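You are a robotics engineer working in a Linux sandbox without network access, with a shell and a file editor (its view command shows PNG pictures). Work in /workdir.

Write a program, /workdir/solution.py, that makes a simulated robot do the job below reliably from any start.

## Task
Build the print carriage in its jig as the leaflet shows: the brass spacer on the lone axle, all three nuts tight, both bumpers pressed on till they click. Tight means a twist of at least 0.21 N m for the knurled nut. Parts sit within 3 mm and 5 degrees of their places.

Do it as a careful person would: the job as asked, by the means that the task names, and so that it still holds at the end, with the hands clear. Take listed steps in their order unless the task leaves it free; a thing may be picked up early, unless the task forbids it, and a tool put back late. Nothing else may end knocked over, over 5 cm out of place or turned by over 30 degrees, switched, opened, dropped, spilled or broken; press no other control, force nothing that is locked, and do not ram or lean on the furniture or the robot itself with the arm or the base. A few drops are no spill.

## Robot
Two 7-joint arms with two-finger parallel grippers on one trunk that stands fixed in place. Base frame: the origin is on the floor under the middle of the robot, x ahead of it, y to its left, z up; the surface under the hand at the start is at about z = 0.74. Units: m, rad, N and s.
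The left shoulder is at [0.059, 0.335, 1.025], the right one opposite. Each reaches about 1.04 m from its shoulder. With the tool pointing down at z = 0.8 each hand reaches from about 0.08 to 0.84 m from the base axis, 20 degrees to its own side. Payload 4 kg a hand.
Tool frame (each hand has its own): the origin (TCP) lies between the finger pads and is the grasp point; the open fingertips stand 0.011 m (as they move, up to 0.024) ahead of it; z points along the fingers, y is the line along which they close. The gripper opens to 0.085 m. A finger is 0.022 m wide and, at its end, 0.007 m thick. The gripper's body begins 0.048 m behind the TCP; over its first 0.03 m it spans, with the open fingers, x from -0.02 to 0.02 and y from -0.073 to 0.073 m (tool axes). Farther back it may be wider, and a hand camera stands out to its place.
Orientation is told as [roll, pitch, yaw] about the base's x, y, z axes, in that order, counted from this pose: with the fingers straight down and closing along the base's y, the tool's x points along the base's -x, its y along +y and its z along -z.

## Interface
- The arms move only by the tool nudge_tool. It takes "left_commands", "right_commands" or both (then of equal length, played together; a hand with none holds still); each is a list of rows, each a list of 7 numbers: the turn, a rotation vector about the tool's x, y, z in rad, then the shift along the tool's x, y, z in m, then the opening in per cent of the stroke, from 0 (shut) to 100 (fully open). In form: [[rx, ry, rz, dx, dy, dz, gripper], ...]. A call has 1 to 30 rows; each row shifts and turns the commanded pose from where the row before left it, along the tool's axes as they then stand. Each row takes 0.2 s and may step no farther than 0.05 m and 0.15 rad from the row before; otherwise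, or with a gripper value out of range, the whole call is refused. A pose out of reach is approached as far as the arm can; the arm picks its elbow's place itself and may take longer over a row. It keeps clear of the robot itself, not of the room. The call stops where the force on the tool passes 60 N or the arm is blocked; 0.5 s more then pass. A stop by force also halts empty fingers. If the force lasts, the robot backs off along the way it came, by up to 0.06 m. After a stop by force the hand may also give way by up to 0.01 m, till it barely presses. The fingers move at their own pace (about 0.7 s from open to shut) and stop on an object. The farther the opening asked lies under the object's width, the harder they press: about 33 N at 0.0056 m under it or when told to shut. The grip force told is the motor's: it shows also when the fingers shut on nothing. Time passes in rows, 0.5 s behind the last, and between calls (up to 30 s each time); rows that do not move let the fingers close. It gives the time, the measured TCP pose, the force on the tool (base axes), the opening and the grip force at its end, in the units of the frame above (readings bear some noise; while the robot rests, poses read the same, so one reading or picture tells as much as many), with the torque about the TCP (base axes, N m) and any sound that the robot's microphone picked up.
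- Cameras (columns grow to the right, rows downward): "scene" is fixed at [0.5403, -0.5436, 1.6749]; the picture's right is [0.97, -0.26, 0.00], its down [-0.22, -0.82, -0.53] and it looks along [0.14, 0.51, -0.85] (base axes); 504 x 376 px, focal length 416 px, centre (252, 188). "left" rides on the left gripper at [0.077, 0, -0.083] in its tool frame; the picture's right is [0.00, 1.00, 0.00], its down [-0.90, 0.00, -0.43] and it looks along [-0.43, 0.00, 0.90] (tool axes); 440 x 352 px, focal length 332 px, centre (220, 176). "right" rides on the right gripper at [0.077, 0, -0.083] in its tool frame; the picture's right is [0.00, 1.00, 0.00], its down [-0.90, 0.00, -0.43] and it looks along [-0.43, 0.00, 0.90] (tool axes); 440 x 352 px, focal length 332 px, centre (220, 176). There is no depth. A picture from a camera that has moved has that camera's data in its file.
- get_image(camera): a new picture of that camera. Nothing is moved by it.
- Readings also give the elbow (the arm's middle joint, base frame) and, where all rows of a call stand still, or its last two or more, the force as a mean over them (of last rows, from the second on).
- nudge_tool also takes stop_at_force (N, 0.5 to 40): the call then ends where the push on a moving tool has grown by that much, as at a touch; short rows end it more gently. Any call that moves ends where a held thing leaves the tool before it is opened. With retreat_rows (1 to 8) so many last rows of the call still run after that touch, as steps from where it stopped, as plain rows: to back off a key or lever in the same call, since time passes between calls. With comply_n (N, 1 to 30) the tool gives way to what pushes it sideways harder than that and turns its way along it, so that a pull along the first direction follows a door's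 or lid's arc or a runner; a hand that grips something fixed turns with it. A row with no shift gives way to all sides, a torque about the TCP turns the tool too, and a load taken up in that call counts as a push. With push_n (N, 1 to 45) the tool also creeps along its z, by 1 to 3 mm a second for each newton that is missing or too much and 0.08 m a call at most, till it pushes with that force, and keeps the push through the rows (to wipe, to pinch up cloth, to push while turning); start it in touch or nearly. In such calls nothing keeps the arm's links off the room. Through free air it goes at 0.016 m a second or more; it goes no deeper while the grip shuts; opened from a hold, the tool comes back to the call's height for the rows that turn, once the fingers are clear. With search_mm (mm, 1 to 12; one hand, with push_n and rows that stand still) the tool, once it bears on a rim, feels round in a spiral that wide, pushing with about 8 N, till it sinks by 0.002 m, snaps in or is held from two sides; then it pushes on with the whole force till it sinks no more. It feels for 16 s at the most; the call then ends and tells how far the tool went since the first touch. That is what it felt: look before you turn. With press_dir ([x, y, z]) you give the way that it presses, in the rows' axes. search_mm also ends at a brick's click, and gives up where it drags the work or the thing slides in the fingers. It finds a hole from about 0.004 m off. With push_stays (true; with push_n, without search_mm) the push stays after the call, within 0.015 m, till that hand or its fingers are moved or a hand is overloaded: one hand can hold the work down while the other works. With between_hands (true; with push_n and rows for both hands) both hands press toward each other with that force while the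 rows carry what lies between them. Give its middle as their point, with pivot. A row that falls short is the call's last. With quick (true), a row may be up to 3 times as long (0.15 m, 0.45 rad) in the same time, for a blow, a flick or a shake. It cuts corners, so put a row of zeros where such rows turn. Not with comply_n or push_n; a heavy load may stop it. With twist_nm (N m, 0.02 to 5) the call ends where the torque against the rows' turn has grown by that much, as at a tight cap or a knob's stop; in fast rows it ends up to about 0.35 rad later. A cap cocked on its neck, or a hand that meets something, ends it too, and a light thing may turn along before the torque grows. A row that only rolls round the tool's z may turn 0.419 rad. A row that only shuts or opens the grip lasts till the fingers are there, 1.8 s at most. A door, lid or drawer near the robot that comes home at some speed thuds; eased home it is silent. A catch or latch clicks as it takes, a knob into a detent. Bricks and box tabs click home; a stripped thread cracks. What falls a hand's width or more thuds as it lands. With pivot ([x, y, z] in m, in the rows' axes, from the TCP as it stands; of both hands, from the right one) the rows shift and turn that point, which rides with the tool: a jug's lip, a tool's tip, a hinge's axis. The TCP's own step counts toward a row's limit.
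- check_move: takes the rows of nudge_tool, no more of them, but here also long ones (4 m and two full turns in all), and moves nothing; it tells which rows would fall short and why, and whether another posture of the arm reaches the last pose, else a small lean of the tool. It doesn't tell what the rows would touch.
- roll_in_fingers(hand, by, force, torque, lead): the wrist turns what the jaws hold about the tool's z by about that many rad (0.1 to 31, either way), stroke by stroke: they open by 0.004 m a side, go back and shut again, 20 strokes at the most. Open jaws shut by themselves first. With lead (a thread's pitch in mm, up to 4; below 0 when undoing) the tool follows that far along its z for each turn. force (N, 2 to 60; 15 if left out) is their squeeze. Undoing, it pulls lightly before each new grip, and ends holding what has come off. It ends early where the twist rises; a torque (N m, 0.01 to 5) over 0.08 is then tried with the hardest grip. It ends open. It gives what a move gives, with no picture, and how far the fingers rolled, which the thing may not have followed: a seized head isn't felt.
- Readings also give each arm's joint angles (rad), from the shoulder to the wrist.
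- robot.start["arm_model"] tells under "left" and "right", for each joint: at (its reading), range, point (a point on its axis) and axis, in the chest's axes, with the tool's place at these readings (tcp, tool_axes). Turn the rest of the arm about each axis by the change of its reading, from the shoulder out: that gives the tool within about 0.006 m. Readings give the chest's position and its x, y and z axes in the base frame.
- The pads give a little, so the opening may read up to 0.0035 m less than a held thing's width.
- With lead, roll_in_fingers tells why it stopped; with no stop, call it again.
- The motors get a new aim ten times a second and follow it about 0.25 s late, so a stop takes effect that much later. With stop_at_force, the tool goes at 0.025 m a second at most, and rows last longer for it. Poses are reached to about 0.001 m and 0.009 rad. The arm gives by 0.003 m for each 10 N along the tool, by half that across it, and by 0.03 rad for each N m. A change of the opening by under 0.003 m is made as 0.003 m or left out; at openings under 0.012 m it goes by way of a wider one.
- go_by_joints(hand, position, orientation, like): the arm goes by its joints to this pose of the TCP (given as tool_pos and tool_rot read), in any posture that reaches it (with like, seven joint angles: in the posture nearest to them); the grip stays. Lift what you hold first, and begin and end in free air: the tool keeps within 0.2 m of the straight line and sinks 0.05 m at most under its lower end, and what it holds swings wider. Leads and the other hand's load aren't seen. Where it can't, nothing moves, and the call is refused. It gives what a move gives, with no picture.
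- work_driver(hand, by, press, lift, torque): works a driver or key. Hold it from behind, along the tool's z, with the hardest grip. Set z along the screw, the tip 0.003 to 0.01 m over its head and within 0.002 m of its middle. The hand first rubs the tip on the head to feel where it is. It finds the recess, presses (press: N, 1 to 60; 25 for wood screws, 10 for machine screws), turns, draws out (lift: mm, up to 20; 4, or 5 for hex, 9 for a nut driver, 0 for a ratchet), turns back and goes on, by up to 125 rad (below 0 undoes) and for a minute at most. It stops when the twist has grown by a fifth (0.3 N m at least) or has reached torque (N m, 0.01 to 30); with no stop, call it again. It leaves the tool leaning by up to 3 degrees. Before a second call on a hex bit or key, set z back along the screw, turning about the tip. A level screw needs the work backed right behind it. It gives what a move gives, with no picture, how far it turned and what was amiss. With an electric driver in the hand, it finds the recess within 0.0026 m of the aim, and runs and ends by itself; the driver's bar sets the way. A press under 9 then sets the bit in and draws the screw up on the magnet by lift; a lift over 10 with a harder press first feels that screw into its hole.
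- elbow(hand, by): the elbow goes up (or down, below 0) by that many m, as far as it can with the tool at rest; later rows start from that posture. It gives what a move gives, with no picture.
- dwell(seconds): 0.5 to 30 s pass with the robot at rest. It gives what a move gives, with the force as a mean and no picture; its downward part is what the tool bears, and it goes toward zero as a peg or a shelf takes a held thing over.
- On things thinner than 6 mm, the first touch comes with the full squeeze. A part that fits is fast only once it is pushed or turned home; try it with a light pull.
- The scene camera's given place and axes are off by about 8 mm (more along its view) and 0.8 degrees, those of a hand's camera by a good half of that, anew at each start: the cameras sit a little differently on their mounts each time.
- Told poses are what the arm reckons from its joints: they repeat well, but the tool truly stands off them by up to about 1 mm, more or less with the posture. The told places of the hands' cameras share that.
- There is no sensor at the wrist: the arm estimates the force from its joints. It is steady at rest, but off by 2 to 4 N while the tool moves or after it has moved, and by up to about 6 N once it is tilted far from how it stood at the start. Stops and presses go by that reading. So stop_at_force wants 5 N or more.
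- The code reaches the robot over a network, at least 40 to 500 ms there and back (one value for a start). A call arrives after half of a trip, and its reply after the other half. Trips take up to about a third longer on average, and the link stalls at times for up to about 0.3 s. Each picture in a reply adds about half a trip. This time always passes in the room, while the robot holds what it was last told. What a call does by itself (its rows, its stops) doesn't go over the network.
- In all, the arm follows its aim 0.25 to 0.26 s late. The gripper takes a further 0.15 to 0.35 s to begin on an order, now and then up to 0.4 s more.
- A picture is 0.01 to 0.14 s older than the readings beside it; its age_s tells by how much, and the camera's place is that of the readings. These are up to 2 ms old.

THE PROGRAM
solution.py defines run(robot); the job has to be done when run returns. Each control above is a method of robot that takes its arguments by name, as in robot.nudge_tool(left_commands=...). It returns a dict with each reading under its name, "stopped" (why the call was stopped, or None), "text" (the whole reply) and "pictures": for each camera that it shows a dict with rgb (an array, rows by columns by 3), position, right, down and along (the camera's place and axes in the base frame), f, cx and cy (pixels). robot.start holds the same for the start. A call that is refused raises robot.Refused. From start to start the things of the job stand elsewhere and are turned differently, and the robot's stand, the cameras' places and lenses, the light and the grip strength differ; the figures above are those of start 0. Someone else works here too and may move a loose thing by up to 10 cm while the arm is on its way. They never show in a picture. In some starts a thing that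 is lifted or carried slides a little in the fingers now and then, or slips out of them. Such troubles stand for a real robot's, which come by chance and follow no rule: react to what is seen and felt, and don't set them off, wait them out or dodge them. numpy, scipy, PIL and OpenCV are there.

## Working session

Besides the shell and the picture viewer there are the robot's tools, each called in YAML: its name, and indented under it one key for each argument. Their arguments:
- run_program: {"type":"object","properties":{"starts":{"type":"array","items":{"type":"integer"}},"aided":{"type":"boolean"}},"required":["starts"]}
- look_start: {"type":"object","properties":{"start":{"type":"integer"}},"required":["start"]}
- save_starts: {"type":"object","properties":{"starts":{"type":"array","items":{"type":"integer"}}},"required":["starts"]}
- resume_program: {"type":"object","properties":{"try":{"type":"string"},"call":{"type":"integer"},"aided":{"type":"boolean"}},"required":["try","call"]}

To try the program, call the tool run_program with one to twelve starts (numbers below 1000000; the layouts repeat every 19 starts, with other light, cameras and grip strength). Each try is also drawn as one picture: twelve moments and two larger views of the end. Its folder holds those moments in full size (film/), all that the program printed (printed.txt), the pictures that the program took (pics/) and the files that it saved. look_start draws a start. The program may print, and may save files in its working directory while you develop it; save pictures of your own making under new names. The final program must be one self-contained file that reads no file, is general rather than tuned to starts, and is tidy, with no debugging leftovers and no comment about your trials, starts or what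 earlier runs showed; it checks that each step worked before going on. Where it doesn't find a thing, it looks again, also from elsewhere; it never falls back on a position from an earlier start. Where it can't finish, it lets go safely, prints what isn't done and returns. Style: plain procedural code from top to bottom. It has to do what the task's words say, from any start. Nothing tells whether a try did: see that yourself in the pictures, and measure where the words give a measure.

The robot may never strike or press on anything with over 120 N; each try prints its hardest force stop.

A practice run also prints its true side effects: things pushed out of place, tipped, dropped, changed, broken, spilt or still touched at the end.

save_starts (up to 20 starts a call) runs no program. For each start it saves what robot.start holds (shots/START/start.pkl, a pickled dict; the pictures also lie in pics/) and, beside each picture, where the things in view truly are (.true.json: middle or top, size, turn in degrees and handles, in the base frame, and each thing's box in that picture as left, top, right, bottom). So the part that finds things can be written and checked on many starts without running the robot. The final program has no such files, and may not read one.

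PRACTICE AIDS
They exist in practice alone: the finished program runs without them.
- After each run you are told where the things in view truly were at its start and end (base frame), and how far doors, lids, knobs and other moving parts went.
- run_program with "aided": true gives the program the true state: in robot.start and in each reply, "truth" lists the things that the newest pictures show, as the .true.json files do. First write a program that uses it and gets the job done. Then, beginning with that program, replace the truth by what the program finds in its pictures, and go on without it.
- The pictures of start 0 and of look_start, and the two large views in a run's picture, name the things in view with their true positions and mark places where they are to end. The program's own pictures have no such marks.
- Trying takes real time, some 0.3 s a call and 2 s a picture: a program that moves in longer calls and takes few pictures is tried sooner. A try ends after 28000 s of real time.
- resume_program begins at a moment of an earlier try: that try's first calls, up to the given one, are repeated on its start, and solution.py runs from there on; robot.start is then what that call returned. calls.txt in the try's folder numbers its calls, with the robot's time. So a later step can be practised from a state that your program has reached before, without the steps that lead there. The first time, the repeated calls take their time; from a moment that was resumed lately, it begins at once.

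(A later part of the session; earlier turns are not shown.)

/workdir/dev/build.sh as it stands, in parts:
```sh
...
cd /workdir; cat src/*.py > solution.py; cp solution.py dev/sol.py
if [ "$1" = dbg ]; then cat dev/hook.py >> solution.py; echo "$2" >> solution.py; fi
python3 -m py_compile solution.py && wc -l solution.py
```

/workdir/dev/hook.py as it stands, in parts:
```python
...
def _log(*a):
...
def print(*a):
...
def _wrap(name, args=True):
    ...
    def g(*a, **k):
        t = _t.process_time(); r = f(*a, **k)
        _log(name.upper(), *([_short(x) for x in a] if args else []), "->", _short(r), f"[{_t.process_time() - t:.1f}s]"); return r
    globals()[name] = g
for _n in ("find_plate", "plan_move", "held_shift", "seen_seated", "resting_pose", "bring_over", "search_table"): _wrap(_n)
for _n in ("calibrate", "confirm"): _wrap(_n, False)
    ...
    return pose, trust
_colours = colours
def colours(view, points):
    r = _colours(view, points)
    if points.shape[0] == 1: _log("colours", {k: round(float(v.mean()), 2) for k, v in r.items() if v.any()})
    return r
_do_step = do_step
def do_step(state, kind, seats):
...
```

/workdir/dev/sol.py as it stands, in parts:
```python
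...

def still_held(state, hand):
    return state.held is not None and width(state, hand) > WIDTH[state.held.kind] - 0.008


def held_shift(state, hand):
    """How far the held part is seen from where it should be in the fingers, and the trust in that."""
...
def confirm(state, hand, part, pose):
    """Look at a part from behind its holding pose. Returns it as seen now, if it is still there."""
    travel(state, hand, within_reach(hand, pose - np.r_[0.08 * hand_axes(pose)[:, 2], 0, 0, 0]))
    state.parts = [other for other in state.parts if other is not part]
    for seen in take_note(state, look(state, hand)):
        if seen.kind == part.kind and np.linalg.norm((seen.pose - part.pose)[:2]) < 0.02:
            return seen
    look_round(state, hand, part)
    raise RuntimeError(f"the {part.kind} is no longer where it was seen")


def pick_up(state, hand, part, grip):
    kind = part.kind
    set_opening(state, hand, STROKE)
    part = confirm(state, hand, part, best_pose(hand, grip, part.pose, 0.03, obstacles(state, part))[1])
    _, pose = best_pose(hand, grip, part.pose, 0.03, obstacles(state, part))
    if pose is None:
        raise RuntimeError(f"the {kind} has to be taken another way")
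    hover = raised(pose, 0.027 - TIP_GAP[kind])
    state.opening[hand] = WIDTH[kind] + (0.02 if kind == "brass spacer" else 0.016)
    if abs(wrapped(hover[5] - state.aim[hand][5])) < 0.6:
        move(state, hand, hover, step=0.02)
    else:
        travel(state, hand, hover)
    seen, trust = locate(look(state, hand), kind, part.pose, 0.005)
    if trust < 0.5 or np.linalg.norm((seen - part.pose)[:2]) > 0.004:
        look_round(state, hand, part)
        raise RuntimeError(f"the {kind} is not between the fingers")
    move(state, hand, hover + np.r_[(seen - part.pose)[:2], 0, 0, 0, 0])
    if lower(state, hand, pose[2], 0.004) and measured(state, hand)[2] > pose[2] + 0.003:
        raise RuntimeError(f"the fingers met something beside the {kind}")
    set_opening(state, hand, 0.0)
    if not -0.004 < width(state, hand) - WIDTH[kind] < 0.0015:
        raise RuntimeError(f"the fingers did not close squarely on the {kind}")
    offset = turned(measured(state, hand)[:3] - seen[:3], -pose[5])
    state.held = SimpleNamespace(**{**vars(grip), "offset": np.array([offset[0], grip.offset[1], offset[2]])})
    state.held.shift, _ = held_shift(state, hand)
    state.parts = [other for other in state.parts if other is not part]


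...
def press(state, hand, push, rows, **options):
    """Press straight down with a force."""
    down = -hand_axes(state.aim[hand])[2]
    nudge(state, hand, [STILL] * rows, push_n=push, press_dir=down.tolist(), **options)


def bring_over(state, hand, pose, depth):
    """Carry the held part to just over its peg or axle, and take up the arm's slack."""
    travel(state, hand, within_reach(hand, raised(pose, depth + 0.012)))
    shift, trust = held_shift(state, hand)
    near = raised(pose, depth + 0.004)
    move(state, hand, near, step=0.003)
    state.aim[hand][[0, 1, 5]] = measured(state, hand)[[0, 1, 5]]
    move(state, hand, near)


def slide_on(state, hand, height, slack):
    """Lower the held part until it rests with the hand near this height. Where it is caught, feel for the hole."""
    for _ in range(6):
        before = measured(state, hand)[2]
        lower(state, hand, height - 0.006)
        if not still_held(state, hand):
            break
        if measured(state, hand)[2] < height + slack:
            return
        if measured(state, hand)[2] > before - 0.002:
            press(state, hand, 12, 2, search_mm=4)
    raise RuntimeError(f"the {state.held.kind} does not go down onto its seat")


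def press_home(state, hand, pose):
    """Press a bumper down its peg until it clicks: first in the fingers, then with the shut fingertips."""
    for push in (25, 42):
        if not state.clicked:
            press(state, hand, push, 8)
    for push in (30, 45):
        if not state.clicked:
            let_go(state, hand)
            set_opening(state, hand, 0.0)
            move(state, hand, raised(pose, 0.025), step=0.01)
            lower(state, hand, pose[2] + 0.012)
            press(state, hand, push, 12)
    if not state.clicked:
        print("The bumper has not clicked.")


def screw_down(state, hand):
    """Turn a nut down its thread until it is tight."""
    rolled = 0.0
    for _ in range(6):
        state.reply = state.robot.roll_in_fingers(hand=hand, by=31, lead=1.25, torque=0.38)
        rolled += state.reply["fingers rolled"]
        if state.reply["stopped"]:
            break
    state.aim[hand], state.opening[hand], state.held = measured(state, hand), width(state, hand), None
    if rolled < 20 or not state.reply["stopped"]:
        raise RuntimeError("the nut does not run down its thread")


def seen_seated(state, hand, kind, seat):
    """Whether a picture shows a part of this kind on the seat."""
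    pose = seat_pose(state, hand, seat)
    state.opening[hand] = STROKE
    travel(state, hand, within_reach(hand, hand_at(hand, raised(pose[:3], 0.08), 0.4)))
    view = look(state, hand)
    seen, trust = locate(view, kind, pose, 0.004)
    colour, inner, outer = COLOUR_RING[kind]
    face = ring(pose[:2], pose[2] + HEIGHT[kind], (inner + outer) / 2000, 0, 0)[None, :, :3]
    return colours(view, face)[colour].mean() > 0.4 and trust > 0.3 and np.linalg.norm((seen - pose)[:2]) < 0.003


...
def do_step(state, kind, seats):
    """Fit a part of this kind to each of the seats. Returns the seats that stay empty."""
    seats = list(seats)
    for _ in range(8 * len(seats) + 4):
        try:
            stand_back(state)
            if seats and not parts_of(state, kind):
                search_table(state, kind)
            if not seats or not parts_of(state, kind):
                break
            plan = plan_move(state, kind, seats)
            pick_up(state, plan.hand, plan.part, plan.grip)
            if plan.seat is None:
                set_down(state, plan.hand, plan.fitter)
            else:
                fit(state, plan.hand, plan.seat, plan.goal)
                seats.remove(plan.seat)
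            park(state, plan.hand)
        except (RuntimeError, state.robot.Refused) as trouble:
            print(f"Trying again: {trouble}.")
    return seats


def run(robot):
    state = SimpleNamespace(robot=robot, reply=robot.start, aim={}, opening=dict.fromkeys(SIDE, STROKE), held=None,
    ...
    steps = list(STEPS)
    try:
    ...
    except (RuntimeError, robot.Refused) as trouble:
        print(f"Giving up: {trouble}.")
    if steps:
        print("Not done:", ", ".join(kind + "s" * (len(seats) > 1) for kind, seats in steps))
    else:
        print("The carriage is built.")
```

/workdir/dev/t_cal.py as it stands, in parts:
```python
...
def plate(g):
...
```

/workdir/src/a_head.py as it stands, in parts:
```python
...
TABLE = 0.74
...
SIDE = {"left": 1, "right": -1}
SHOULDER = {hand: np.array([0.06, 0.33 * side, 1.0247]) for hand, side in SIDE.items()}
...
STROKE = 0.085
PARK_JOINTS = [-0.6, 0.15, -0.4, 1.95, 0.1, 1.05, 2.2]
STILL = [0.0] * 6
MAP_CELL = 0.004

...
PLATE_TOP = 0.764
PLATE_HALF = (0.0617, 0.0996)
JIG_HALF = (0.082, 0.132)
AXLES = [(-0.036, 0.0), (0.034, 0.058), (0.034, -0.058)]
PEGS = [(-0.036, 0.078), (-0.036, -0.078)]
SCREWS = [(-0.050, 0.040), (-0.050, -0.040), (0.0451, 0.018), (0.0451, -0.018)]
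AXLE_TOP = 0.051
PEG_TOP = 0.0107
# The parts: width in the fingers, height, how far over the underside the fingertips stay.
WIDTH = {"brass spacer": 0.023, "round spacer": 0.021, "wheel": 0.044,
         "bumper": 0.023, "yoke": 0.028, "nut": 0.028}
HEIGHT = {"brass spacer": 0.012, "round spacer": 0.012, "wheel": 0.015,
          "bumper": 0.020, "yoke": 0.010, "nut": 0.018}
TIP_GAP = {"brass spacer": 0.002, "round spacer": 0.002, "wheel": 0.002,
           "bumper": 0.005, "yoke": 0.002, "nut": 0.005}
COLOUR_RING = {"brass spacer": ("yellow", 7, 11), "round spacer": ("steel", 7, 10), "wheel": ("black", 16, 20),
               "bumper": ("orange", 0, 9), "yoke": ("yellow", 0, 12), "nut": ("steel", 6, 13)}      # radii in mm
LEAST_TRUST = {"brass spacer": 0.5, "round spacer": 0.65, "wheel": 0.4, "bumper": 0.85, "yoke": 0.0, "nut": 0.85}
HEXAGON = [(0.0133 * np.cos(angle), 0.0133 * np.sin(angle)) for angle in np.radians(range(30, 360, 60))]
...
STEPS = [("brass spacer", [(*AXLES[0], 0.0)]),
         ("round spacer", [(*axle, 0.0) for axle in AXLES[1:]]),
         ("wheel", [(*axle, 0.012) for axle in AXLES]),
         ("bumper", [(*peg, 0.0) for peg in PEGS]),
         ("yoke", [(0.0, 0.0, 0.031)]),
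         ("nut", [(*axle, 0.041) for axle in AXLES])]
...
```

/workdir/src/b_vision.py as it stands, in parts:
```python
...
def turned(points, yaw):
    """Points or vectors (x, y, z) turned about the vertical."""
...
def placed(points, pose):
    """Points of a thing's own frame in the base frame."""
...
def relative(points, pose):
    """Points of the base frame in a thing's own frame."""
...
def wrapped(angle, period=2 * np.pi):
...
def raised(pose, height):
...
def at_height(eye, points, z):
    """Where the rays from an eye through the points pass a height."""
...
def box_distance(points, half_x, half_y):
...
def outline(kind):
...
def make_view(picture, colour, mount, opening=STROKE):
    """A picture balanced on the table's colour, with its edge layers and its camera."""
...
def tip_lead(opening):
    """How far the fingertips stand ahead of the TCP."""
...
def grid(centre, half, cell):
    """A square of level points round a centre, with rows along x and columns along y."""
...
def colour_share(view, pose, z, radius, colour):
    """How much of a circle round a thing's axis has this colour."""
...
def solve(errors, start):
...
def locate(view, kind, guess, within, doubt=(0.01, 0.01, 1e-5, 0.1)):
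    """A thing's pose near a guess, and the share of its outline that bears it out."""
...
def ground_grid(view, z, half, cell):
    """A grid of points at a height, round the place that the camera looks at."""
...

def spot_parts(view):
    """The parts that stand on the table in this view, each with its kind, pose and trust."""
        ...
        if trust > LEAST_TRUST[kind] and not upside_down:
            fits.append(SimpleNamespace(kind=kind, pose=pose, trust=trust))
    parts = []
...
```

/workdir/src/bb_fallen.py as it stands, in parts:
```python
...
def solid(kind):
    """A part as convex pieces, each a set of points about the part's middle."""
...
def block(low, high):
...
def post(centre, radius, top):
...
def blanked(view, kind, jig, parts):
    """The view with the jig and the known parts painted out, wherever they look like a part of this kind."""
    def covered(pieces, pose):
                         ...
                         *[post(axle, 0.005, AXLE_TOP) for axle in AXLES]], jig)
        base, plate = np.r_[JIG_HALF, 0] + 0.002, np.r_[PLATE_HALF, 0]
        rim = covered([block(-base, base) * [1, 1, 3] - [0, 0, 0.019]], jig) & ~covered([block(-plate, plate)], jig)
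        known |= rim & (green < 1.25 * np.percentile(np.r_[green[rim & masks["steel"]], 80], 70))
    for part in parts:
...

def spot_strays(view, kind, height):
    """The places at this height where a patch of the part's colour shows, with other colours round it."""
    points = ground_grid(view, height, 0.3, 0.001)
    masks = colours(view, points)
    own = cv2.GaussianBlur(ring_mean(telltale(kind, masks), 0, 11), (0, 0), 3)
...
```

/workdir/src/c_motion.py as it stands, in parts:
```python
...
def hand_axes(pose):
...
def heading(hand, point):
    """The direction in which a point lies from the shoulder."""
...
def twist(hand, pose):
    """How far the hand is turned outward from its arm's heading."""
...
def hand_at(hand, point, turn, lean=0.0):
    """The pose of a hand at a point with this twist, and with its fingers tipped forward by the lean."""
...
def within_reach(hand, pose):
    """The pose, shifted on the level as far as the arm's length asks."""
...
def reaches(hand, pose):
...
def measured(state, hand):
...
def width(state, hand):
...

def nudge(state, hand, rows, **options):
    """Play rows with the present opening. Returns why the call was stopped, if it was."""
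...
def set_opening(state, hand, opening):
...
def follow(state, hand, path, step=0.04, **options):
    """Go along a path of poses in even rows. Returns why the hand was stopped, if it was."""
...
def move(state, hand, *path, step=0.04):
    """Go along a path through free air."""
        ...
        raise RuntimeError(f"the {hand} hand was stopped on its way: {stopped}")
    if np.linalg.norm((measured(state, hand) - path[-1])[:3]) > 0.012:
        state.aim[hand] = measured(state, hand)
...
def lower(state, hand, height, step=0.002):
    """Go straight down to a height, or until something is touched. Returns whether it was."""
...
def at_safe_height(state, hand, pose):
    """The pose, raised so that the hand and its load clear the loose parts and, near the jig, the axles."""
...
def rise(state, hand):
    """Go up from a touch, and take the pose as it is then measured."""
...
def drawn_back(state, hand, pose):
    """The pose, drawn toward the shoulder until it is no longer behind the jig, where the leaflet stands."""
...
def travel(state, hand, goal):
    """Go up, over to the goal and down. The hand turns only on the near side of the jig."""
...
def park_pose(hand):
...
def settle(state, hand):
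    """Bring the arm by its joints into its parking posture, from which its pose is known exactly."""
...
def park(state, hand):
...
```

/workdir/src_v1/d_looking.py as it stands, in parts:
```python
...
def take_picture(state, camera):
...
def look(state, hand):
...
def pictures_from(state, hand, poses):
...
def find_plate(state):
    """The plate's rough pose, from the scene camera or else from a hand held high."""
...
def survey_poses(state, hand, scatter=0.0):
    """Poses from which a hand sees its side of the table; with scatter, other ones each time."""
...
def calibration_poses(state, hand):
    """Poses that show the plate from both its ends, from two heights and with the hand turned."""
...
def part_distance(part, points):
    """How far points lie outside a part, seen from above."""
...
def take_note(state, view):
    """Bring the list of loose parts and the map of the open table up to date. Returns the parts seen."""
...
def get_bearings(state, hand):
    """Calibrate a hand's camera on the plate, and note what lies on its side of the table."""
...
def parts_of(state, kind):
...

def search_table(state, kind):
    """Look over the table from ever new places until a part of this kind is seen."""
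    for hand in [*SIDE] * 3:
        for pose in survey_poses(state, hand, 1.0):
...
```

```bash
cd /workdir && sed -i 's/"round spacer": 0.65, "wheel": 0.4, "bumper": 0.85, "yoke": 0.0, "nut": 0.85/"round spacer": 0.7, "wheel": 0.4, "bumper": 0.85, "yoke": 0.0, "nut": 0.82/' src/a_head.py && python3 - <<'E'
def sub(p, old, new):
    s=open(p).read(); assert s.count(old)==1,(p,old,s.count(old)); open(p,'w').write(s.replace(old,new))
sub('src/a_head.py','''STILL = [0.0] * 6
''','''TIPPING = np.array([0.63, 0.63 - np.pi / 2])     # two leans, a quarter turn apart, that clear the table
STILL = [0.0] * 6
''')
sub('src/c_motion.py','''def nudge(''','''def still_held(state, hand):
    return state.held is not None and width(state, hand) > state.held.span - 0.008


def nudge(''')
sub('src/c_motion.py','''    if np.linalg.norm((measured(state, hand) - path[-1])[:3]) > 0.012:''','''    if state.held and not still_held(state, hand):
        raise RuntimeError(f"the {state.held.kind} is no longer in the fingers")
    if np.linalg.norm((measured(state, hand) - path[-1])[:3]) > 0.012:''')
s=open('src/d_looking.py').read()
s=s[:s.index('\n\ndef search_table')]
open('src/d_looking.py','w').write(s)
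E
cat > src/e_plan.py <<'E'


# ---------------------------------------------------------------- planning

def make_grip(kind, lean, span, gap, symmetry, x=0.0, y=0.0, turn=0.0, cost=0.0):
    """A hold at (x, y) of a part's own frame, with the fingertips a gap over its underside.

    Its offset is that of the TCP from the part, in the hand's level axes."""
    lead = tip_lead(span)
    height = gap + 0.011 * abs(np.sin(lean)) + lead * np.cos(lean)
    offset = turned([x, y, 0.0], -turn) + [(0.015 - lead) * np.sin(lean), 0, height]
    return SimpleNamespace(kind=kind, lean=lean, span=span, symmetry=symmetry, turn=turn, offset=offset, cost=cost)


def fitting_grips(kind, lean, gap=None):
    """The holds in which a part can be fitted: the yoke by its stem, the brass spacer by its flats."""
    hold = (kind, lean, WIDTH[kind], gap or TIP_GAP[kind])
    if kind == "yoke":
        return [make_grip(*hold, 1, x=0.004, turn=turn) for turn in (0, np.pi)]
    return [make_grip(*hold, 6 if kind == "brass spacer" else 24, turn=np.pi / 6)]


def fetching_grips(part, lean):
    """The holds in which a part can be taken up. One on its side is best held across its axis."""
    kind = part.kind
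    if part.tilt is None:
        by_bar = [make_grip(kind, lean, WIDTH[kind], TIP_GAP[kind], 1, 0.034, y, turn)
                  for y in (0.03, -0.03) for turn in (np.pi / 2, -np.pi / 2) if kind == "yoke"]
        return fitting_grips(kind, lean) + by_bar
    if round(part.tilt) == 1:
        return [make_grip(kind, lean, WIDTH[kind], 0.002, 2, x=WAIST[kind] - HEIGHT[kind] / 2),
                make_grip(kind, lean, HEIGHT[kind], 0.002, 2, turn=np.pi / 2, cost=1.5)]
    return fitting_grips(kind, lean, 0.002)


def holding_pose(grip, pose):
    """The pose of the hand that holds a part at this pose."""
    yaw = pose[3] + grip.turn
    return np.r_[pose[:3] + turned(grip.offset, yaw), 0.0, -grip.lean, yaw]


def held_pose(grip, pose):
    """The pose of the part that a hand at this pose holds."""
    return np.r_[pose[:3] - turned(grip.offset, pose[5]), pose[5] - grip.turn]


def obstacles(state, target=None):
    """Points on top of all that stands on the table. What is not known is taken to rise steeply."""
    depth = MAP_CELL * ndimage.distance_transform_edt(~state.open_table)
    shell = (depth > MAP_CELL) & (depth < 0.12)
    unknown = state.ground[shell] + np.outer(2.5 * depth[shell], [0, 0, 1])
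    level = grid(0.0, 0.14, 0.005).reshape(-1, 3)
    base = level[box_distance(level, *JIG_HALF) == 0]
    base[:, 2] = np.where(box_distance(base, *PLATE_HALF) < 0.006, 0.0, JIG_BASE)
    posts = [*[post(axle, 0.006, top) for axle in AXLES for top in (0.03, AXLE_TOP)],
             *[post(peg, 0.005, PEG_TOP) for peg in PEGS]]
    parts = [placed(outline(part.kind)[:, :3], part.pose) for part in state.parts + state.fitted if part is not target]
    return np.vstack([unknown, placed(np.vstack([base, *posts]), state.jig), *parts])


def crowding(pose, span, points):
    """A cost for what comes near the fingers, opened round a span, their links, the camera or the wrist."""
    near = np.linalg.norm(points[:, :2] - pose[:2], axis=1) < 0.2 + 0.25 * abs(pose[4])
    points = (points[near] - pose[:3]) @ hand_axes(pose)
    points[:, 1] = abs(points[:, 1])
    inner = span / 2 + 0.008
    boxes = [((-0.011, inner, -0.02), (0.011, inner + 0.01, tip_lead(span))), ((-0.02, 0, -0.09), (0.02, 0.073, -0.02)),
             ((0.02, 0, -0.115), (0.1, 0.025, -0.07)), ((-0.055, 0, -0.25 - 0.15 * abs(pose[4])), (0.085, 0.05, -0.09))]
    gaps = np.array([np.linalg.norm(points - np.clip(points, low, high), axis=1).min(initial=1) for low, high in boxes])
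    return np.sum(2 * np.maximum(1 - gaps / 0.02, 0) ** 2 + 10 * (gaps < 0.001))


def best_pose(hand, grip, pose, lift, points=None):
    """The cost and pose of the best way to hold a part at this pose and lift it so far; infinite if there is none."""
    options = [(np.inf, None)]
    for turn in np.arange(grip.symmetry) * 2 * np.pi / grip.symmetry:
        option = holding_pose(grip, pose + [0, 0, 0, turn])
        if reaches(hand, raised(option, lift)):
            cost = 0.15 * abs(twist(hand, option) - 0.4) + 2 * max(-SIDE[hand] * heading(hand, option) - 0.5, 0)
            options.append((grip.cost + cost + (0 if points is None else crowding(option, grip.span, points)), option))
    return min(options, key=lambda option: option[0])


def seat_pose(state, hand, seat):
    return np.r_[placed(seat, state.plate[hand]), state.plate[hand][3]]


def seat_depth(kind, seat):
    """How far a part goes down over its peg or axle."""
    return (PEG_TOP if kind == "bumper" else AXLE_TOP) - seat[2]


def ways_to_fit(state, kind, seat):
    """The ways to reach a seat: cost, hand, grip and the part's pose there. A nut is best turned upright."""
    for hand in SIDE:
        for lean in (0.0, 0.02, 0.04, 0.06, 0.08, 0.1):
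            for grip in fitting_grips(kind, lean):
                cost, pose = best_pose(hand, grip, seat_pose(state, hand, seat), seat_depth(kind, seat) + 0.004)
                if cost < np.inf:
                    yield cost + lean * (200 if kind == "nut" else 20), hand, grip, held_pose(grip, pose)


def way_to_fetch(part, points):
    """The best hand and grip for taking a part up, with its cost."""
    best = (np.inf, None, None)
    for tip in np.arange(0, 0.62, 0.04):
        for hand in SIDE:
            for grip in [grip for lean in {tip, -tip} for grip in fetching_grips(part, lean)]:
                if 4 * tip < best[0]:
                    cost, _ = best_pose(hand, grip, part.pose, 0.03, points)
                    best = min(best, (cost + 4 * tip, hand, grip), key=lambda way: way[0])
    return best


def plan_move(state, kind, seats):
    """The next move: a part goes to a seat, or first to a place where the hand that will fit it can take it."""
    parts, ways = parts_of(state, kind), [list(ways_to_fit(state, kind, seat)) for seat in seats]
    plans = []
    for part in parts:
        points = obstacles(state, part)
        fetch_cost, fetcher, fetch_grip = way_to_fetch(part, points)
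        plans.append([])
        for seat, fits in zip(seats, ways):
            fit_cost, fitter, *_ = min(fits, key=lambda way: way[0], default=(np.inf, None))
            plan = SimpleNamespace(cost=fetch_cost + fit_cost + 3, part=part, hand=fetcher, grip=fetch_grip,
                                   seat=None, fitter=fitter)
            for cost, hand, grip, goal in fits:
                if cost < plan.cost:
                    cost += best_pose(hand, grip, part.pose, 0.03, points)[0]
                if cost < plan.cost:
                    plan = SimpleNamespace(cost=cost, part=part, hand=hand, grip=grip, seat=seat, goal=goal)
            plans[-1].append(plan)
    pairs = zip(*linear_sum_assignment([[min(plan.cost, 1000) for plan in row] for row in plans]))
    plan = min((plans[row][column] for row, column in pairs), key=lambda plan: plan.cost)
    if plan.cost == np.inf:
        state.parts = [part for part in state.parts if part.kind != kind]
        raise RuntimeError(f"no {kind} can be brought to its seat from where it was seen")
    return plan


def free_spots(state, hand, points, room):
    """Places for the TCP over the table with so much room round them, the nearest first."""
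    spots = grid([state.jig[0] - 0.04, 0, TABLE + state.held.offset[2]], 0.5, 0.01).reshape(-1, 3)
    spots = spots[abs(spots[:, 0] - state.jig[0] + 0.04) < 0.15]
    spots = spots[cKDTree(points[:, :2]).query(spots[:, :2])[0] > room]
    return spots[np.argsort(np.linalg.norm(spots - state.aim[hand][:3], axis=1))]


def resting_pose(state, hand, fitter):
    """The hand's pose for setting its part down on the nearest free spot that the fitter reaches with ease."""
    grip, points = state.held, obstacles(state)
    tree, edge = cKDTree(points[:, :2]), outline(grip.kind)[:, :3]
    for room in (0.035, 0.022, 0.01):
        for spot in free_spots(state, hand, points, room + 0.01):
            pose = hand_at(hand, spot, np.clip(twist(hand, state.aim[hand]), 0.25, 5.1), grip.lean)
            if (0.32 < np.linalg.norm((spot - SHOULDER[fitter])[:2]) < 0.67
                    and SIDE[fitter] * heading(fitter, spot) > -0.85 and reaches(hand, raised(pose, 0.04))
                    and tree.query(placed(edge, held_pose(grip, pose))[:, :2])[0].min() > room
                    and crowding(pose, grip.span, points) < 1):
                return pose
    raise RuntimeError(f"there is no room to set the {grip.kind} down")


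def tipping_pose(state, hand):
    """The hand's pose for setting its part down where the hand has room to lean far to both sides."""
    points = obstacles(state)
    for room, limit in ((0.06, 1), (0.04, 3)):
        for spot in free_spots(state, hand, points, room)[::3]:
            for turn in (1.6, 2.0, 1.2):
                poses = [hand_at(hand, spot, turn, lean) for lean in (0.0, *TIPPING)]
                if (SIDE[hand] * spot[1] > 0.1 and all(reaches(hand, raised(pose, 0.05)) for pose in poses)
                        and all(crowding(pose, state.held.span, points) < limit for pose in poses)):
                    return poses[0]
    raise RuntimeError(f"there is no room to turn the {state.held.kind} over")


def quarter_turn(kind, upright, leans, heights):
    """The hand's poses before and after a quarter turn of a part, about where it would stand upright.

    The part's waist lies at these heights then, and as deep in the fingers as the table allows."""
    sin, cos = np.sin(leans), np.cos(leans)
    x, z = np.linalg.solve(np.c_[sin, cos], 0.011 * abs(sin) + tip_lead(WIDTH[kind]) * cos - heights + [0.0015, 0])
    waists = [np.r_[upright[:2], TABLE + height, 0, -lean, upright[5]] for lean, height in zip(leans, heights)]
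    return [waist - np.r_[hand_axes(waist) @ [x, 0, z], 0, 0, 0] for waist in waists]
E
cat > src/f_job.py <<'E'


# ---------------------------------------------------------------- taking up and setting down

def give_up_on(state, part, reason):
    """Strike off a part that is not as it was seen, so that it is looked for anew."""
    state.parts = [other for other in state.parts if other is not part]
    state.missed = part.pose[:3]
    raise RuntimeError(f"the {part.kind} {reason}")


def confirm(state, hand, part, pose):
    """Look at a part from behind its holding pose. Returns it as seen now, if it is still there."""
    travel(state, hand, within_reach(hand, pose - np.r_[0.08 * hand_axes(pose)[:, 2], 0, 0, 0]))
    state.parts = [other for other in state.parts if other is not part]
    for seen in take_note(state, look(state, hand)):
        if seen.kind == part.kind and np.linalg.norm((seen.pose - part.pose)[:2]) < 0.02:
            return seen
    give_up_on(state, part, "is no longer where it was seen")


def grasp(state, hand, part, grip, pose):
    """Lower the open fingers round a part, and shut them on it."""
    if lower(state, hand, pose[2], 0.004) and measured(state, hand)[2] > pose[2] + (0.003 if part.tilt is None else 0.007):
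        give_up_on(state, part, "is not clear for the fingers")
    set_opening(state, hand, 0.0)
    if not -0.004 < width(state, hand) - grip.span < (0.0015 if part.tilt is None else 0.007):
        give_up_on(state, part, "is not squarely in the fingers")
    offset = turned(measured(state, hand)[:3] - part.pose[:3], -pose[5])
    state.held = SimpleNamespace(**{**vars(grip), "offset": np.array([offset[0], grip.offset[1], offset[2]])})
    state.parts = [other for other in state.parts if other is not part]


def pick_up(state, hand, part, grip):
    kind = part.kind
    set_opening(state, hand, STROKE)
    part = confirm(state, hand, part, best_pose(hand, grip, part.pose, 0.03, obstacles(state, part))[1])
    _, pose = best_pose(hand, grip, part.pose, 0.03, obstacles(state, part))
    if pose is None:
        raise RuntimeError(f"the {kind} has to be taken another way")
    hover = raised(pose, 0.027 - TIP_GAP[kind])
    state.opening[hand] = grip.span + (0.02 if kind == "brass spacer" else 0.016)
    if abs(wrapped(hover[5] - state.aim[hand][5])) < 0.6:
        move(state, hand, hover, step=0.02)
    else:
        travel(state, hand, hover)
    seen, trust = locate(look(state, hand), kind, part.pose, 0.005)
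    if trust < 0.5 or np.linalg.norm((seen - part.pose)[:2]) > 0.004:
        give_up_on(state, part, "is not between the fingers")
    move(state, hand, hover + np.r_[(seen - part.pose)[:2], 0, 0, 0, 0])
    part.pose = seen
    grasp(state, hand, part, grip, pose)


def ease_fingers(state, hand, by):
    """Open the fingers a little. If their part is gone already, note where it was missed."""
    if state.held and not still_held(state, hand):
        state.missed = state.aim[hand][:3]
    state.held = None
    set_opening(state, hand, max(width(state, hand) + by, state.opening[hand]))


def let_go(state, hand):
    ease_fingers(state, hand, 0.012)
    rise(state, hand)


def put_on_table(state, hand, pose):
    """Carry the held part until it stands on the table with the hand at this pose."""
    travel(state, hand, raised(pose, 0.015))
    lower(state, hand, pose[2] - 0.006)
    state.parts.append(standing_part(state.held.kind, held_pose(state.held, pose), 0.5))


def set_down(state, hand, fitter):
    put_on_table(state, hand, resting_pose(state, hand, fitter))
    let_go(state, hand)


def stand_back(state, *hands):
    """Set down what is held, and park the arms."""
    for hand in hands:
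        if not np.array_equal(state.aim[hand], park_pose(hand)):
            if still_held(state, hand):
                rise(state, hand)
                set_down(state, hand, hand)
            else:
                let_go(state, hand)
            park(state, hand)


# ---------------------------------------------------------------- getting a lost part back

def search_poses(state):
    """Hands and poses to look from: where a part was missed, round the jig, and then ever new places."""
    hands = sorted(SIDE, key=lambda hand: 0 if state.missed is None else np.linalg.norm(state.missed - SHOULDER[hand]))
    if state.missed is not None:
        close, high = [hand_at(hands[0], np.r_[state.missed[:2], TABLE + z], 0.3, 0.1) for z in (0.15, 0.25)]
        yield hands[0], close
        yield hands[0], drawn_back(state, hands[0], high)
    for hand in hands * 3:
        for pose in calibration_poses(state, hand)[::3] + survey_poses(state, hand, 1.0):
            yield hand, pose


def examine(state, hand, kind, guess):
    """The fallen part near a guess, as three views from round it show it; None if they show none.

    Its tilt is told in quarter turns. The yaw of a part on its side is the way that its top points."""
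    points, corners = obstacles(state), np.vstack(solid(kind))
    poses = [within_reach(hand, hand_at(hand, raised(guess, 0.075 + np.ptp(corners) / 2), turn))
             for turn in (0.3, 1.9, 3.5, 1.1, 5.0, 2.7)]
    poses = sorted(poses, key=lambda pose: round(crowding(pose, WIDTH[kind], points)))[:3]
    views = [blanked(make_view(picture, state.colour[hand], state.mount[hand]), kind, state.jig, state.parts + state.fitted)
             for picture in pictures_from(state, hand, sorted(poses, key=lambda pose: twist(hand, pose)))]
    middle, axes, trust = fit_fallen(views, kind, guess)
    tilt = np.arccos(axes[2, 2]) / (np.pi / 2)
    x, y, _ = axes[:, 2 if round(tilt) == 1 else 0]
    drop = HEIGHT[kind] / 2 if kind == "yoke" else -min(corners @ axes[2])
    pose = np.r_[middle[:2], max(middle[2] - drop, TABLE), np.arctan2(y, x)]
    return SimpleNamespace(kind=kind, pose=pose, trust=trust, tilt=tilt) if trust > 0.3 else None


def turn_upright(state, hand, quarters, leans):
    """Set the held part down, and stand it up by quarter turns, each in a new hold of the leaning hand."""
    grip, upright = state.held, tipping_pose(state, hand)
    heights = np.array([HEIGHT[grip.kind] - WAIST[grip.kind], WIDTH[grip.kind] / 2, WAIST[grip.kind]])
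    put_on_table(state, hand, upright)
    for quarter in range(2 - quarters, 2):
        before, after = quarter_turn(grip.kind, upright, leans, heights[quarter:quarter + 2])
        ease_fingers(state, hand, 0.006)
        move(state, hand, raised(state.aim[hand], 0.008), raised(before, 0.008), step=0.005)
        lower(state, hand, before[2])
        set_opening(state, hand, 0.0)
        state.held = grip
        move(state, hand, raised(before, 0.025), raised(after, 0.025), raised(after, 0.008), step=0.01)
        lower(state, hand, after[2] - 0.004)
    ease_fingers(state, hand, 0.008)
    move(state, hand, raised(state.aim[hand], 0.05), raised(upright, 0.07), step=0.015)


def rescue(state, part):
    """Take up a fallen part, and put it on the open table: upright, where the hold allows."""
    state.open_table |= part_distance(part, state.ground) < 0.012
    points = obstacles(state)
    cost, hand, grip = way_to_fetch(part, points)
    if hand is None:
        raise RuntimeError(f"the fallen {part.kind} is out of reach")
    stand_back(state, *[other for other in SIDE if other != hand])
    _, pose = best_pose(hand, grip, part.pose, 0.03, points)
    state.opening[hand] = grip.span + 0.016
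    travel(state, hand, raised(pose, 0.03))
    grasp(state, hand, part, grip, pose)
    rise(state, hand)
    quarters = round(part.tilt) % (3 if part.kind in ("bumper", "nut") else 2)
    if quarters and abs(part.tilt - quarters) < 0.3 and grip.lean == 0 and grip.span == WIDTH[part.kind]:
        top_ahead = quarters == 1 and np.cos(part.pose[3] - pose[5]) > 0
        turn_upright(state, hand, quarters, TIPPING[::-1] if top_ahead else TIPPING)
    else:
        set_down(state, hand, hand)


def search(state, kind, count):
    """Look from place after place until so many parts of this kind stand ready, or a fallen one is put right."""
    examined = []
    for hand, pose in search_poses(state):
        if len(parts_of(state, kind)) >= count:
            break
        stand_back(state, *[other for other in SIDE if other != hand])
        state.opening[hand] = STROKE
        travel(state, hand, within_reach(hand, pose))
        view = look(state, hand)
        take_note(state, view)
        for guess in strays(state, view, kind):
            if len(parts_of(state, kind)) < count and all(np.linalg.norm((guess - old)[:2]) > 0.012 for old in examined):
                examined.append(guess)
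                part = examine(state, hand, kind, guess)
                if part:
                    state.missed = part.pose[:3]
                    rescue(state, part)
                    break
    state.missed = None
    stand_back(state, *SIDE)


# ---------------------------------------------------------------- fitting

def press(state, hand, push, rows, **options):
    """Press straight down with a force."""
    down = -hand_axes(state.aim[hand])[2]
    nudge(state, hand, [STILL] * rows, push_n=push, press_dir=down.tolist(), **options)


def bring_over(state, hand, pose, depth):
    """Carry the held part to just over its peg or axle, and take up the arm's slack."""
    travel(state, hand, within_reach(hand, raised(pose, depth + 0.012)))
    near = raised(pose, depth + 0.004)
    move(state, hand, near, step=0.003)
    state.aim[hand][[0, 1, 5]] = measured(state, hand)[[0, 1, 5]]
    move(state, hand, near)


def slide_on(state, hand, height, slack):
    """Lower the held part until it rests with the hand near this height. Where it is caught, feel for the hole."""
    for _ in range(6):
        before = measured(state, hand)[2]
        lower(state, hand, height - 0.006)
        if not still_held(state, hand):
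            break
        if measured(state, hand)[2] < height + slack:
            return
        if measured(state, hand)[2] > before - 0.002:
            press(state, hand, 12, 2, search_mm=4)
    raise RuntimeError(f"the {state.held.kind} does not go down onto its seat")


def press_home(state, hand, pose):
    """Press a bumper down its peg until it clicks: first in the fingers, then with the shut fingertips."""
    for push in (25, 42):
        if not state.clicked:
            press(state, hand, push, 8)
    for push in (30, 45):
        if not state.clicked:
            let_go(state, hand)
            set_opening(state, hand, 0.0)
            move(state, hand, raised(pose, 0.025), step=0.01)
            lower(state, hand, pose[2] + 0.012)
            press(state, hand, push, 12)
    if not state.clicked:
        raise RuntimeError("the bumper does not click")


def screw_down(state, hand):
    """Turn a nut down its thread until it is tight."""
    rolled = 0.0
    for _ in range(6):
        state.reply = state.robot.roll_in_fingers(hand=hand, by=31, lead=1.25, torque=0.38)
        rolled += state.reply["fingers rolled"]
        if state.reply["stopped"]:
            break
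    state.aim[hand], state.opening[hand], state.held = measured(state, hand), width(state, hand), None
    if rolled < 20 or not state.reply["stopped"]:
        raise RuntimeError("the nut does not run down its thread")


def seen_seated(state, hand, kind, seat):
    """Whether a picture shows a part of this kind on the seat."""
    pose = seat_pose(state, hand, seat)
    colour, inner, outer = COLOUR_RING[kind]
    state.opening[hand] = STROKE
    for turn in (0.4, 1.2):
        travel(state, hand, within_reach(hand, hand_at(hand, raised(pose[:3], 0.08), turn)))
        view = look(state, hand)
        seen, trust = locate(view, kind, pose, 0.004)
        share = colour_share(view, pose, HEIGHT[kind], (inner + outer) / 2000, colour)
        if (share > 0.4 and trust > 0.3 or trust > 0.7) and np.linalg.norm((seen - pose)[:2]) < 0.003:
            return True
    return False


def fit(state, hand, seat, goal):
    """Fit the held part. A loose-fitting one that slips out over its axle may still come to sit right."""
    kind, pose = state.held.kind, holding_pose(state.held, goal)
    try:
        bring_over(state, hand, pose, seat_depth(kind, seat))
        state.clicked = False
        slide_on(state, hand, pose[2], {"bumper": 0.008, "nut": 0.02}.get(kind, 0.01))
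    except RuntimeError:
        if still_held(state, hand) or kind in ("bumper", "nut") or np.linalg.norm((state.aim[hand] - pose)[:2]) > 0.02:
            raise
    state.missed = goal[:3]
    if kind == "bumper":
        press_home(state, hand, pose)
    if kind == "nut":
        screw_down(state, hand)
    let_go(state, hand)
    if not seen_seated(state, hand, kind, seat):
        raise RuntimeError(f"the {kind} is not seen on its seat")
    state.missed = None
    state.fitted.append(standing_part(kind, goal, 1.0))


# ---------------------------------------------------------------- the job

def do_step(state, kind, seats):
    """Fit a part of this kind to each of the seats. Returns the seats that stay empty."""
    seats = list(seats)
    for _ in range(8 * len(seats) + 6):
        try:
            stand_back(state, *SIDE)
            if seats and (state.missed is not None or not parts_of(state, kind)):
                search(state, kind, len(seats))
            if not seats or not parts_of(state, kind):
                break
            plan = plan_move(state, kind, seats)
            pick_up(state, plan.hand, plan.part, plan.grip)
            if plan.seat is None:
                set_down(state, plan.hand, plan.fitter)
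            else:
                fit(state, plan.hand, plan.seat, plan.goal)
                seats.remove(plan.seat)
            park(state, plan.hand)
        except (RuntimeError, state.robot.Refused) as trouble:
            print(f"Trying again: {trouble}.")
    return seats


def run(robot):
    state = SimpleNamespace(robot=robot, reply=robot.start, aim={}, opening=dict.fromkeys(SIDE, STROKE), held=None,
                            clicked=False, colour={}, mount={}, plate={}, parts=[], fitted=[], missed=None,
                            dice=np.random.default_rng(0))
    steps = list(STEPS)
    try:
        for hand in SIDE:
            settle(state, hand)
        state.jig = find_plate(state)
        state.ground = grid([*state.jig[:2], TABLE], 0.7, MAP_CELL)
        state.open_table = np.zeros(state.ground.shape[:2], bool)
        for hand in SIDE:
            get_bearings(state, hand)
        while steps and not do_step(state, *steps[0]):
            steps.pop(0)
        stand_back(state, *SIDE)
        travel(state, "right", within_reach("right", hand_at("right", raised(state.jig[:3], 0.17) - [0.06, 0.04, 0], 0.3)))
    except (RuntimeError, robot.Refused) as trouble:
        print(f"Giving up: {trouble}.")
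    if steps:
        print("Not done:", ", ".join(kind + "s" * (len(seats) > 1) for kind, seats in steps))
    else:
        print("The carriage is built.")
E
python3 - <<'E'
def sub(p, old, new):
    s=open(p).read(); assert s.count(old)==1,(p,old,s.count(old)); open(p,'w').write(s.replace(old,new))
sub('src/a_head.py','''JIG_HALF = (0.082, 0.132)
''','''JIG_HALF = (0.082, 0.132)
JIG_BASE = -0.014
''')
sub('src/a_head.py','''TIP_GAP =''','''WAIST = {kind: 0.013 if kind == "nut" else height / 2 for kind, height in HEIGHT.items()}
TIP_GAP =''')
sub('src/b_vision.py','''            fits.append(SimpleNamespace(kind=kind, pose=pose, trust=trust))''','''            fits.append(standing_part(kind, pose, trust))''')
sub('src/b_vision.py','''def spot_parts(view):''','''def standing_part(kind, pose, trust):
    return SimpleNamespace(kind=kind, pose=pose, trust=trust, tilt=None)


def spot_parts(view):''')
sub('src/bb_fallen.py','''        base, plate = np.r_[JIG_HALF, 0] + 0.002, np.r_[PLATE_HALF, 0]
        rim = covered([block(-base, base) * [1, 1, 3] - [0, 0, 0.019]], jig) & ~covered([block(-plate, plate)], jig)
''','''        base, plate = np.array(JIG_HALF) + 0.002, np.array(PLATE_HALF)
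        rim = (covered([block((*-base, TABLE - PLATE_TOP), (*base, JIG_BASE))], jig)
               & ~covered([block((*-plate, 0), (*plate, 0))], jig))
''')
sub('src/bb_fallen.py','''def spot_strays(view, kind, height):
    """The places at this height where a patch of the part's colour shows, with other colours round it."""
    points = ground_grid(view, height, 0.3, 0.001)
''','''def spot_patches(view, kind):
    """The places just over the table where a patch of the part's colour shows, with other colours round it."""
    points = ground_grid(view, TABLE + 0.012, 0.3, 0.001)
''')
open('src/d_looking.py','a').write('''

def strays(state, view, kind):
    """The places on the open table or the jig where a fallen part of this kind may lie, the likeliest first."""
    places = []
    for patch in spot_patches(blanked(view, kind, state.jig, state.parts + state.fitted), kind):
        on_plate = at_height(view.eye, patch, PLATE_TOP + 0.015)
        place = on_plate if box_distance(relative(on_plate, state.jig), *PLATE_HALF) < 0.005 else patch
        if state.open_table[np.linalg.norm(state.ground - patch, axis=-1) < 0.04].mean() > 0.55:
            places.append(place)
    return sorted(places, key=lambda place: np.linalg.norm(place - (view.tcp if state.missed is None else state.missed)))
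''')
H='dev/hook.py'
sub(H,'''("find_plate", "plan_move", "held_shift", "seen_seated", "resting_pose", "bring_over", "search_table")''','''("find_plate", "plan_move", "seen_seated", "resting_pose", "tipping_pose", "bring_over", "search", "strays", "examine", "rescue", "way_to_fetch", "fit_fallen", "colour_share")''')
sub(H,'''_colours = colours
def colours(view, points):
    r = _colours(view, points)
    if points.shape[0] == 1: _log("colours", {k: round(float(v.mean()), 2) for k, v in r.items() if v.any()})
    return r
''','''_fit_fallen = fit_fallen
def fit_fallen(views, kind, guess):
    r = _fit_fallen(views, kind, guess); _S["f"] = _S.get("f", 0) + 1
    _p.dump(dict(rgb=[v.rgb.astype(np.float16) for v in views], views=[{k: x for k, x in vars(v).items() if k not in ("rgb", "layers")} for v in views], kind=kind, guess=guess, fit=r, truth=_S["truth"], n=_S["n"]), open(f"fallen_{_S['f']}.pkl", "wb"))
    for t in _S["truth"] or []:
        if np.linalg.norm((np.array(t["centre"]) - r[0])[:2]) < 0.03: _log("  truth", t["name"], t["centre"], t["yaw"], t["tilt"])
    return r
''')
sub(H,'''        t = _t.process_time(); r = f(*a, **k)
''','''        t = _t.process_time(); r = f(*a, **k)
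        if _tb.extract_stack(limit=2)[0].name in ("spot_parts", "plan_move"): return r
''')
E
cat > dev/x_drop.py <<'E'
# injected drops: the first carry of each listed kind ends with the fingers opening on the way
import zlib as _z
_DROPS = ["brass spacer", "round spacer", "wheel", "bumper", "bumper", "yoke", "nut", "nut"]
_SHARE = (0.2, 1.0); _NO_SCREW = True
_bring_over = bring_over
def bring_over(state, hand, pose, depth):
    kind = state.held.kind
    if kind in _DROPS:
        _DROPS.remove(kind)
        rng = np.random.default_rng(_z.crc32(state.jig.tobytes()) + len(_DROPS))
        share = rng.uniform(*_SHARE)
        goal = within_reach(hand, raised(pose, depth + 0.012))
        now = state.aim[hand]
        mid = hand_at(hand, now[:3] + share * (goal - now)[:3], twist(hand, now), -now[4] + (rng.uniform(-0.5, 0.35) if kind != "yoke" else 0.0))
        mid = at_safe_height(state, hand, np.r_[mid[:2], now[2], mid[3:]])
        travel(state, hand, mid)
        state.opening[hand] = STROKE; nudge(state, hand, [STILL] * 3)
        move_to = raised(state.aim[hand], 0.02); follow(state, hand, [move_to]); set_opening(state, hand, 0.0)
        take_picture(state, hand)
        near = [(t["name"][:9], t["centre"], t["tilt"]) for t in _S["truth"] or [] if kind.split()[-1] in t["name"] and (t["tilt"] > 3 or np.linalg.norm(np.array(t["centre"][:2]) - mid[:2]) < 0.04)]
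        raise RuntimeError(f"DROP {kind} at {np.round(1000 * relative(mid[:3], state.jig)).astype(int).tolist()} {near}")
    return _bring_over(state, hand, pose, depth)
_screw_down = screw_down
def screw_down(state, hand):
    if not _NO_SCREW: return _screw_down(state, hand)
    state.reply = state.robot.roll_in_fingers(hand=hand, by=4, lead=1.25, torque=0.38)
    state.aim[hand], state.opening[hand], state.held = measured(state, hand), width(state, hand), None
_seen_seated = seen_seated
def seen_seated(state, hand, kind, seat):
    return _seen_seated(state, hand, kind, (*seat[:2], seat[2] + 0.006) if kind == "nut" and _NO_SCREW else seat)
E
dev/build.sh dbg "$(cat dev/x_drop.py)"
```

```text
1439 solution.py
```

run_program:
  starts: [22,25]
  aided: true

```text
start 22: the program ran to its end; ended at 1742 s after 862 calls; force stops 0; side effects: none; picture: runs/015_start22/film.png
truly, at the start (base frame, m): round wheel spacer middle [0.697, 0.044, 0.746], turned -98.0 degrees; guide wheel middle [0.41, 0.172, 0.747], turned 115.0 degrees; round wheel spacer middle [0.643, 0.21, 0.746], turned -23.0 degrees; guide wheel middle [0.534, 0.31, 0.747], turned 26.0 degrees; hex wheel spacer middle [0.494, 0.236, 0.746], turned -177.0 degrees; guide wheel middle [0.696, 0.126, 0.747], turned 125.0 degrees; wheel yoke middle [0.67, -0.362, 0.745], turned 94.0 degrees; knurled nut middle [0.439, -0.096, 0.749], turned 110.0 degrees; knurled nut middle [0.474, -0.234, 0.749], turned -61.0 degrees; knurled nut middle [0.52, -0.377, 0.749], turned -70.0 degrees; end bumper middle [0.54, -0.191, 0.75], turned -102.0 degrees; end bumper middle [0.736, -0.045, 0.75], turned -88.0 degrees; carriage plate middle [0.59, -0.02, 0.783], turned -90.0 degrees
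truly, at the end (base frame, m): guide wheel middle [0.41, 0.172, 0.747], turned 115.0 degrees; guide wheel middle [0.624, -0.079, 0.783], turned -16.0 degrees; hex wheel spacer middle [0.555, -0.02, 0.77], turned 90.0 degrees; guide wheel middle [0.625, 0.038, 0.783], turned 110.0 degrees; knurled nut middle [0.439, -0.096, 0.749], turned 110.0 degrees; knurled nut middle [0.474, -0.234, 0.749], turned -61.0 degrees; knurled nut middle [0.52, -0.377, 0.749], turned -70.0 degrees; end bumper middle [0.54, -0.191, 0.75], turned -102.0 degrees; end bumper middle [0.736, -0.045, 0.75], turned -88.0 degrees; carriage plate middle [0.59, -0.02, 0.783], turned -90.0 degrees; leaflet middle [0.921, -0.022, 0.873], turned -100.0 degrees
105 Trying again: DROP brass spacer at [-76, 167, 73] [('hex wheel', [0.506, 0.157, 0.752], 90)].
229 Trying again: DROP round spacer at [39, 15, 102] [('round whe', [0.636, -0.004, 0.77], 0), ('hex wheel', [0.555, -0.02, 0.77], 180)].
388 Trying again: DROP wheel at [7, 140, 102] [].
425 Trying again: the wheel is not squarely in the fingers.
467 Trying again: the wheel is not squarely in the fingers.
516 Trying again: the wheel is not squarely in the fingers.
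564 Trying again: the wheel is not squarely in the fingers.
618 Trying again: the wheel is not squarely in the fingers.
680 Trying again: the wheel is not squarely in the fingers.
742 Trying again: the wheel is not squarely in the fingers.
792 Trying again: the wheel is not squarely in the fingers.
840 Trying again: the wheel is not squarely in the fingers.
896 Trying again: the wheel is not squarely in the fingers.
922 Trying again: the wheel is not squarely in the fingers.
967 Trying again: the wheel is not squarely in the fingers.
1013 Trying again: the wheel is not squarely in the fingers.
1042 Trying again: the wheel is not squarely in the fingers.
1097 Trying again: the wheel is not squarely in the fingers.
1128 Trying again: the wheel is not squarely in the fingers.
1173 Trying again: the wheel is not squarely in the fingers.
1232 Trying again: the wheel is not squarely in the fingers.
1278 Trying again: the wheel is not squarely in the fingers.
1333 Trying again: the wheel is not squarely in the fingers.
1360 Trying again: the wheel is not squarely in the fingers.
1415 Trying again: the wheel is not squarely in the fingers.
1443 Trying again: the wheel is not squarely in the fingers.
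1499 Trying again: the wheel is not squarely in the fingers.
1530 Trying again: the wheel is not squarely in the fingers.
1575 Trying again: the wheel is not squarely in the fingers.
1609 Trying again: the wheel is not squarely in the fingers.
1742 Not done: wheels, bumpers, yoke, nuts

start 25: the program ran to its end; ended at 1596 s after 1000 calls; force stops 0; side effects: none; picture: runs/015_start25/film.png
truly, at the start (base frame, m): round wheel spacer middle [0.39, -0.01, 0.746], turned 37.0 degrees; guide wheel middle [0.581, 0.334, 0.747], turned 163.0 degrees; round wheel spacer middle [0.408, 0.226, 0.746], turned 104.0 degrees; guide wheel middle [0.364, 0.359, 0.747], turned -174.0 degrees; hex wheel spacer middle [0.304, 0.058, 0.746], turned -100.0 degrees; guide wheel middle [0.547, 0.243, 0.747], turned -4.0 degrees; wheel yoke middle [0.469, -0.396, 0.745], turned 156.0 degrees; knurled nut middle [0.32, -0.003, 0.749], turned 103.0 degrees; knurled nut middle [0.345, -0.088, 0.749], turned -144.0 degrees; knurled nut middle [0.393, -0.212, 0.749], turned -166.0 degrees; end bumper middle [0.643, -0.371, 0.75], turned 169.0 degrees; end bumper middle [0.295, -0.152, 0.75], turned 138.0 degrees; carriage plate middle [0.49, -0.02, 0.783], turned -90.0 degrees; leaflet middle [0.829, 0.057, 0.873], turned -101.0 degrees
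truly, at the end (base frame, m): guide wheel middle [0.525, 0.038, 0.783], turned 117.0 degrees; guide wheel middle [0.524, -0.079, 0.783], turned 148.0 degrees; hex wheel spacer middle [0.455, -0.02, 0.77], turned 90.0 degrees; guide wheel middle [0.55, 0.239, 0.747], turned 0.0 degrees; wheel yoke middle [0.469, -0.396, 0.745], turned 156.0 degrees; knurled nut middle [0.32, -0.003, 0.749], turned 103.0 degrees; knurled nut middle [0.345, -0.088, 0.749], turned -144.0 degrees; knurled nut middle [0.393, -0.212, 0.749], turned -166.0 degrees; end bumper middle [0.643, -0.371, 0.75], turned 169.0 degrees; carriage plate middle [0.49, -0.02, 0.783], turned -90.0 degrees; leaflet middle [0.829, 0.057, 0.873], turned -101.0 degrees
78 Trying again: the brass spacer is not between the fingers.
118 Trying again: DROP brass spacer at [-76, 73, 102] [('hex wheel', [0.29, 0.041, 0.746], 180)].
204 Trying again: DROP round spacer at [-55, 204, 65] [].
296 Trying again: the wheel is no longer where it was seen.
356 Trying again: DROP wheel at [-90, 313, 41] [('guide whe', [0.389, 0.29, 0.747], 0), ('hex wheel', [0.455, -0.02, 0.77], 180)].
442 Trying again: the wheel is no longer where it was seen.
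458 Trying again: the wheel is no longer where it was seen.
505 Trying again: the wheel is no longer where it was seen.
552 Trying again: the wheel is no longer where it was seen.
599 Trying again: the wheel is no longer where it was seen.
646 Trying again: the wheel is no longer where it was seen.
693 Trying again: the wheel is no longer where it was seen.
740 Trying again: the wheel is no longer where it was seen.
787 Trying again: the wheel is no longer where it was seen.
834 Trying again: the wheel is no longer where it was seen.
881 Trying again: the wheel is no longer where it was seen.
928 Trying again: the wheel is no longer where it was seen.
975 Trying again: the wheel is no longer where it was seen.
1022 Trying again: the wheel is no longer where it was seen.
1069 Trying again: the wheel is no longer where it was seen.
1116 Trying again: the wheel is no longer where it was seen.
1163 Trying again: the wheel is no longer where it was seen.
1210 Trying again: the wheel is no longer where it was seen.
1257 Trying again: the wheel is no longer where it was seen.
1304 Trying again: the wheel is no longer where it was seen.
1351 Trying again: the wheel is no longer where it was seen.
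1399 Trying again: the wheel is no longer where it was seen.
1447 Trying again: the wheel is no longer where it was seen.
1494 Trying again: the wheel is no longer where it was seen.
1541 Trying again: the wheel is no longer where it was seen.
1588 Trying again: the wheel is no longer where it was seen.
1596 Not done: wheels, bumpers, yoke, nuts
```

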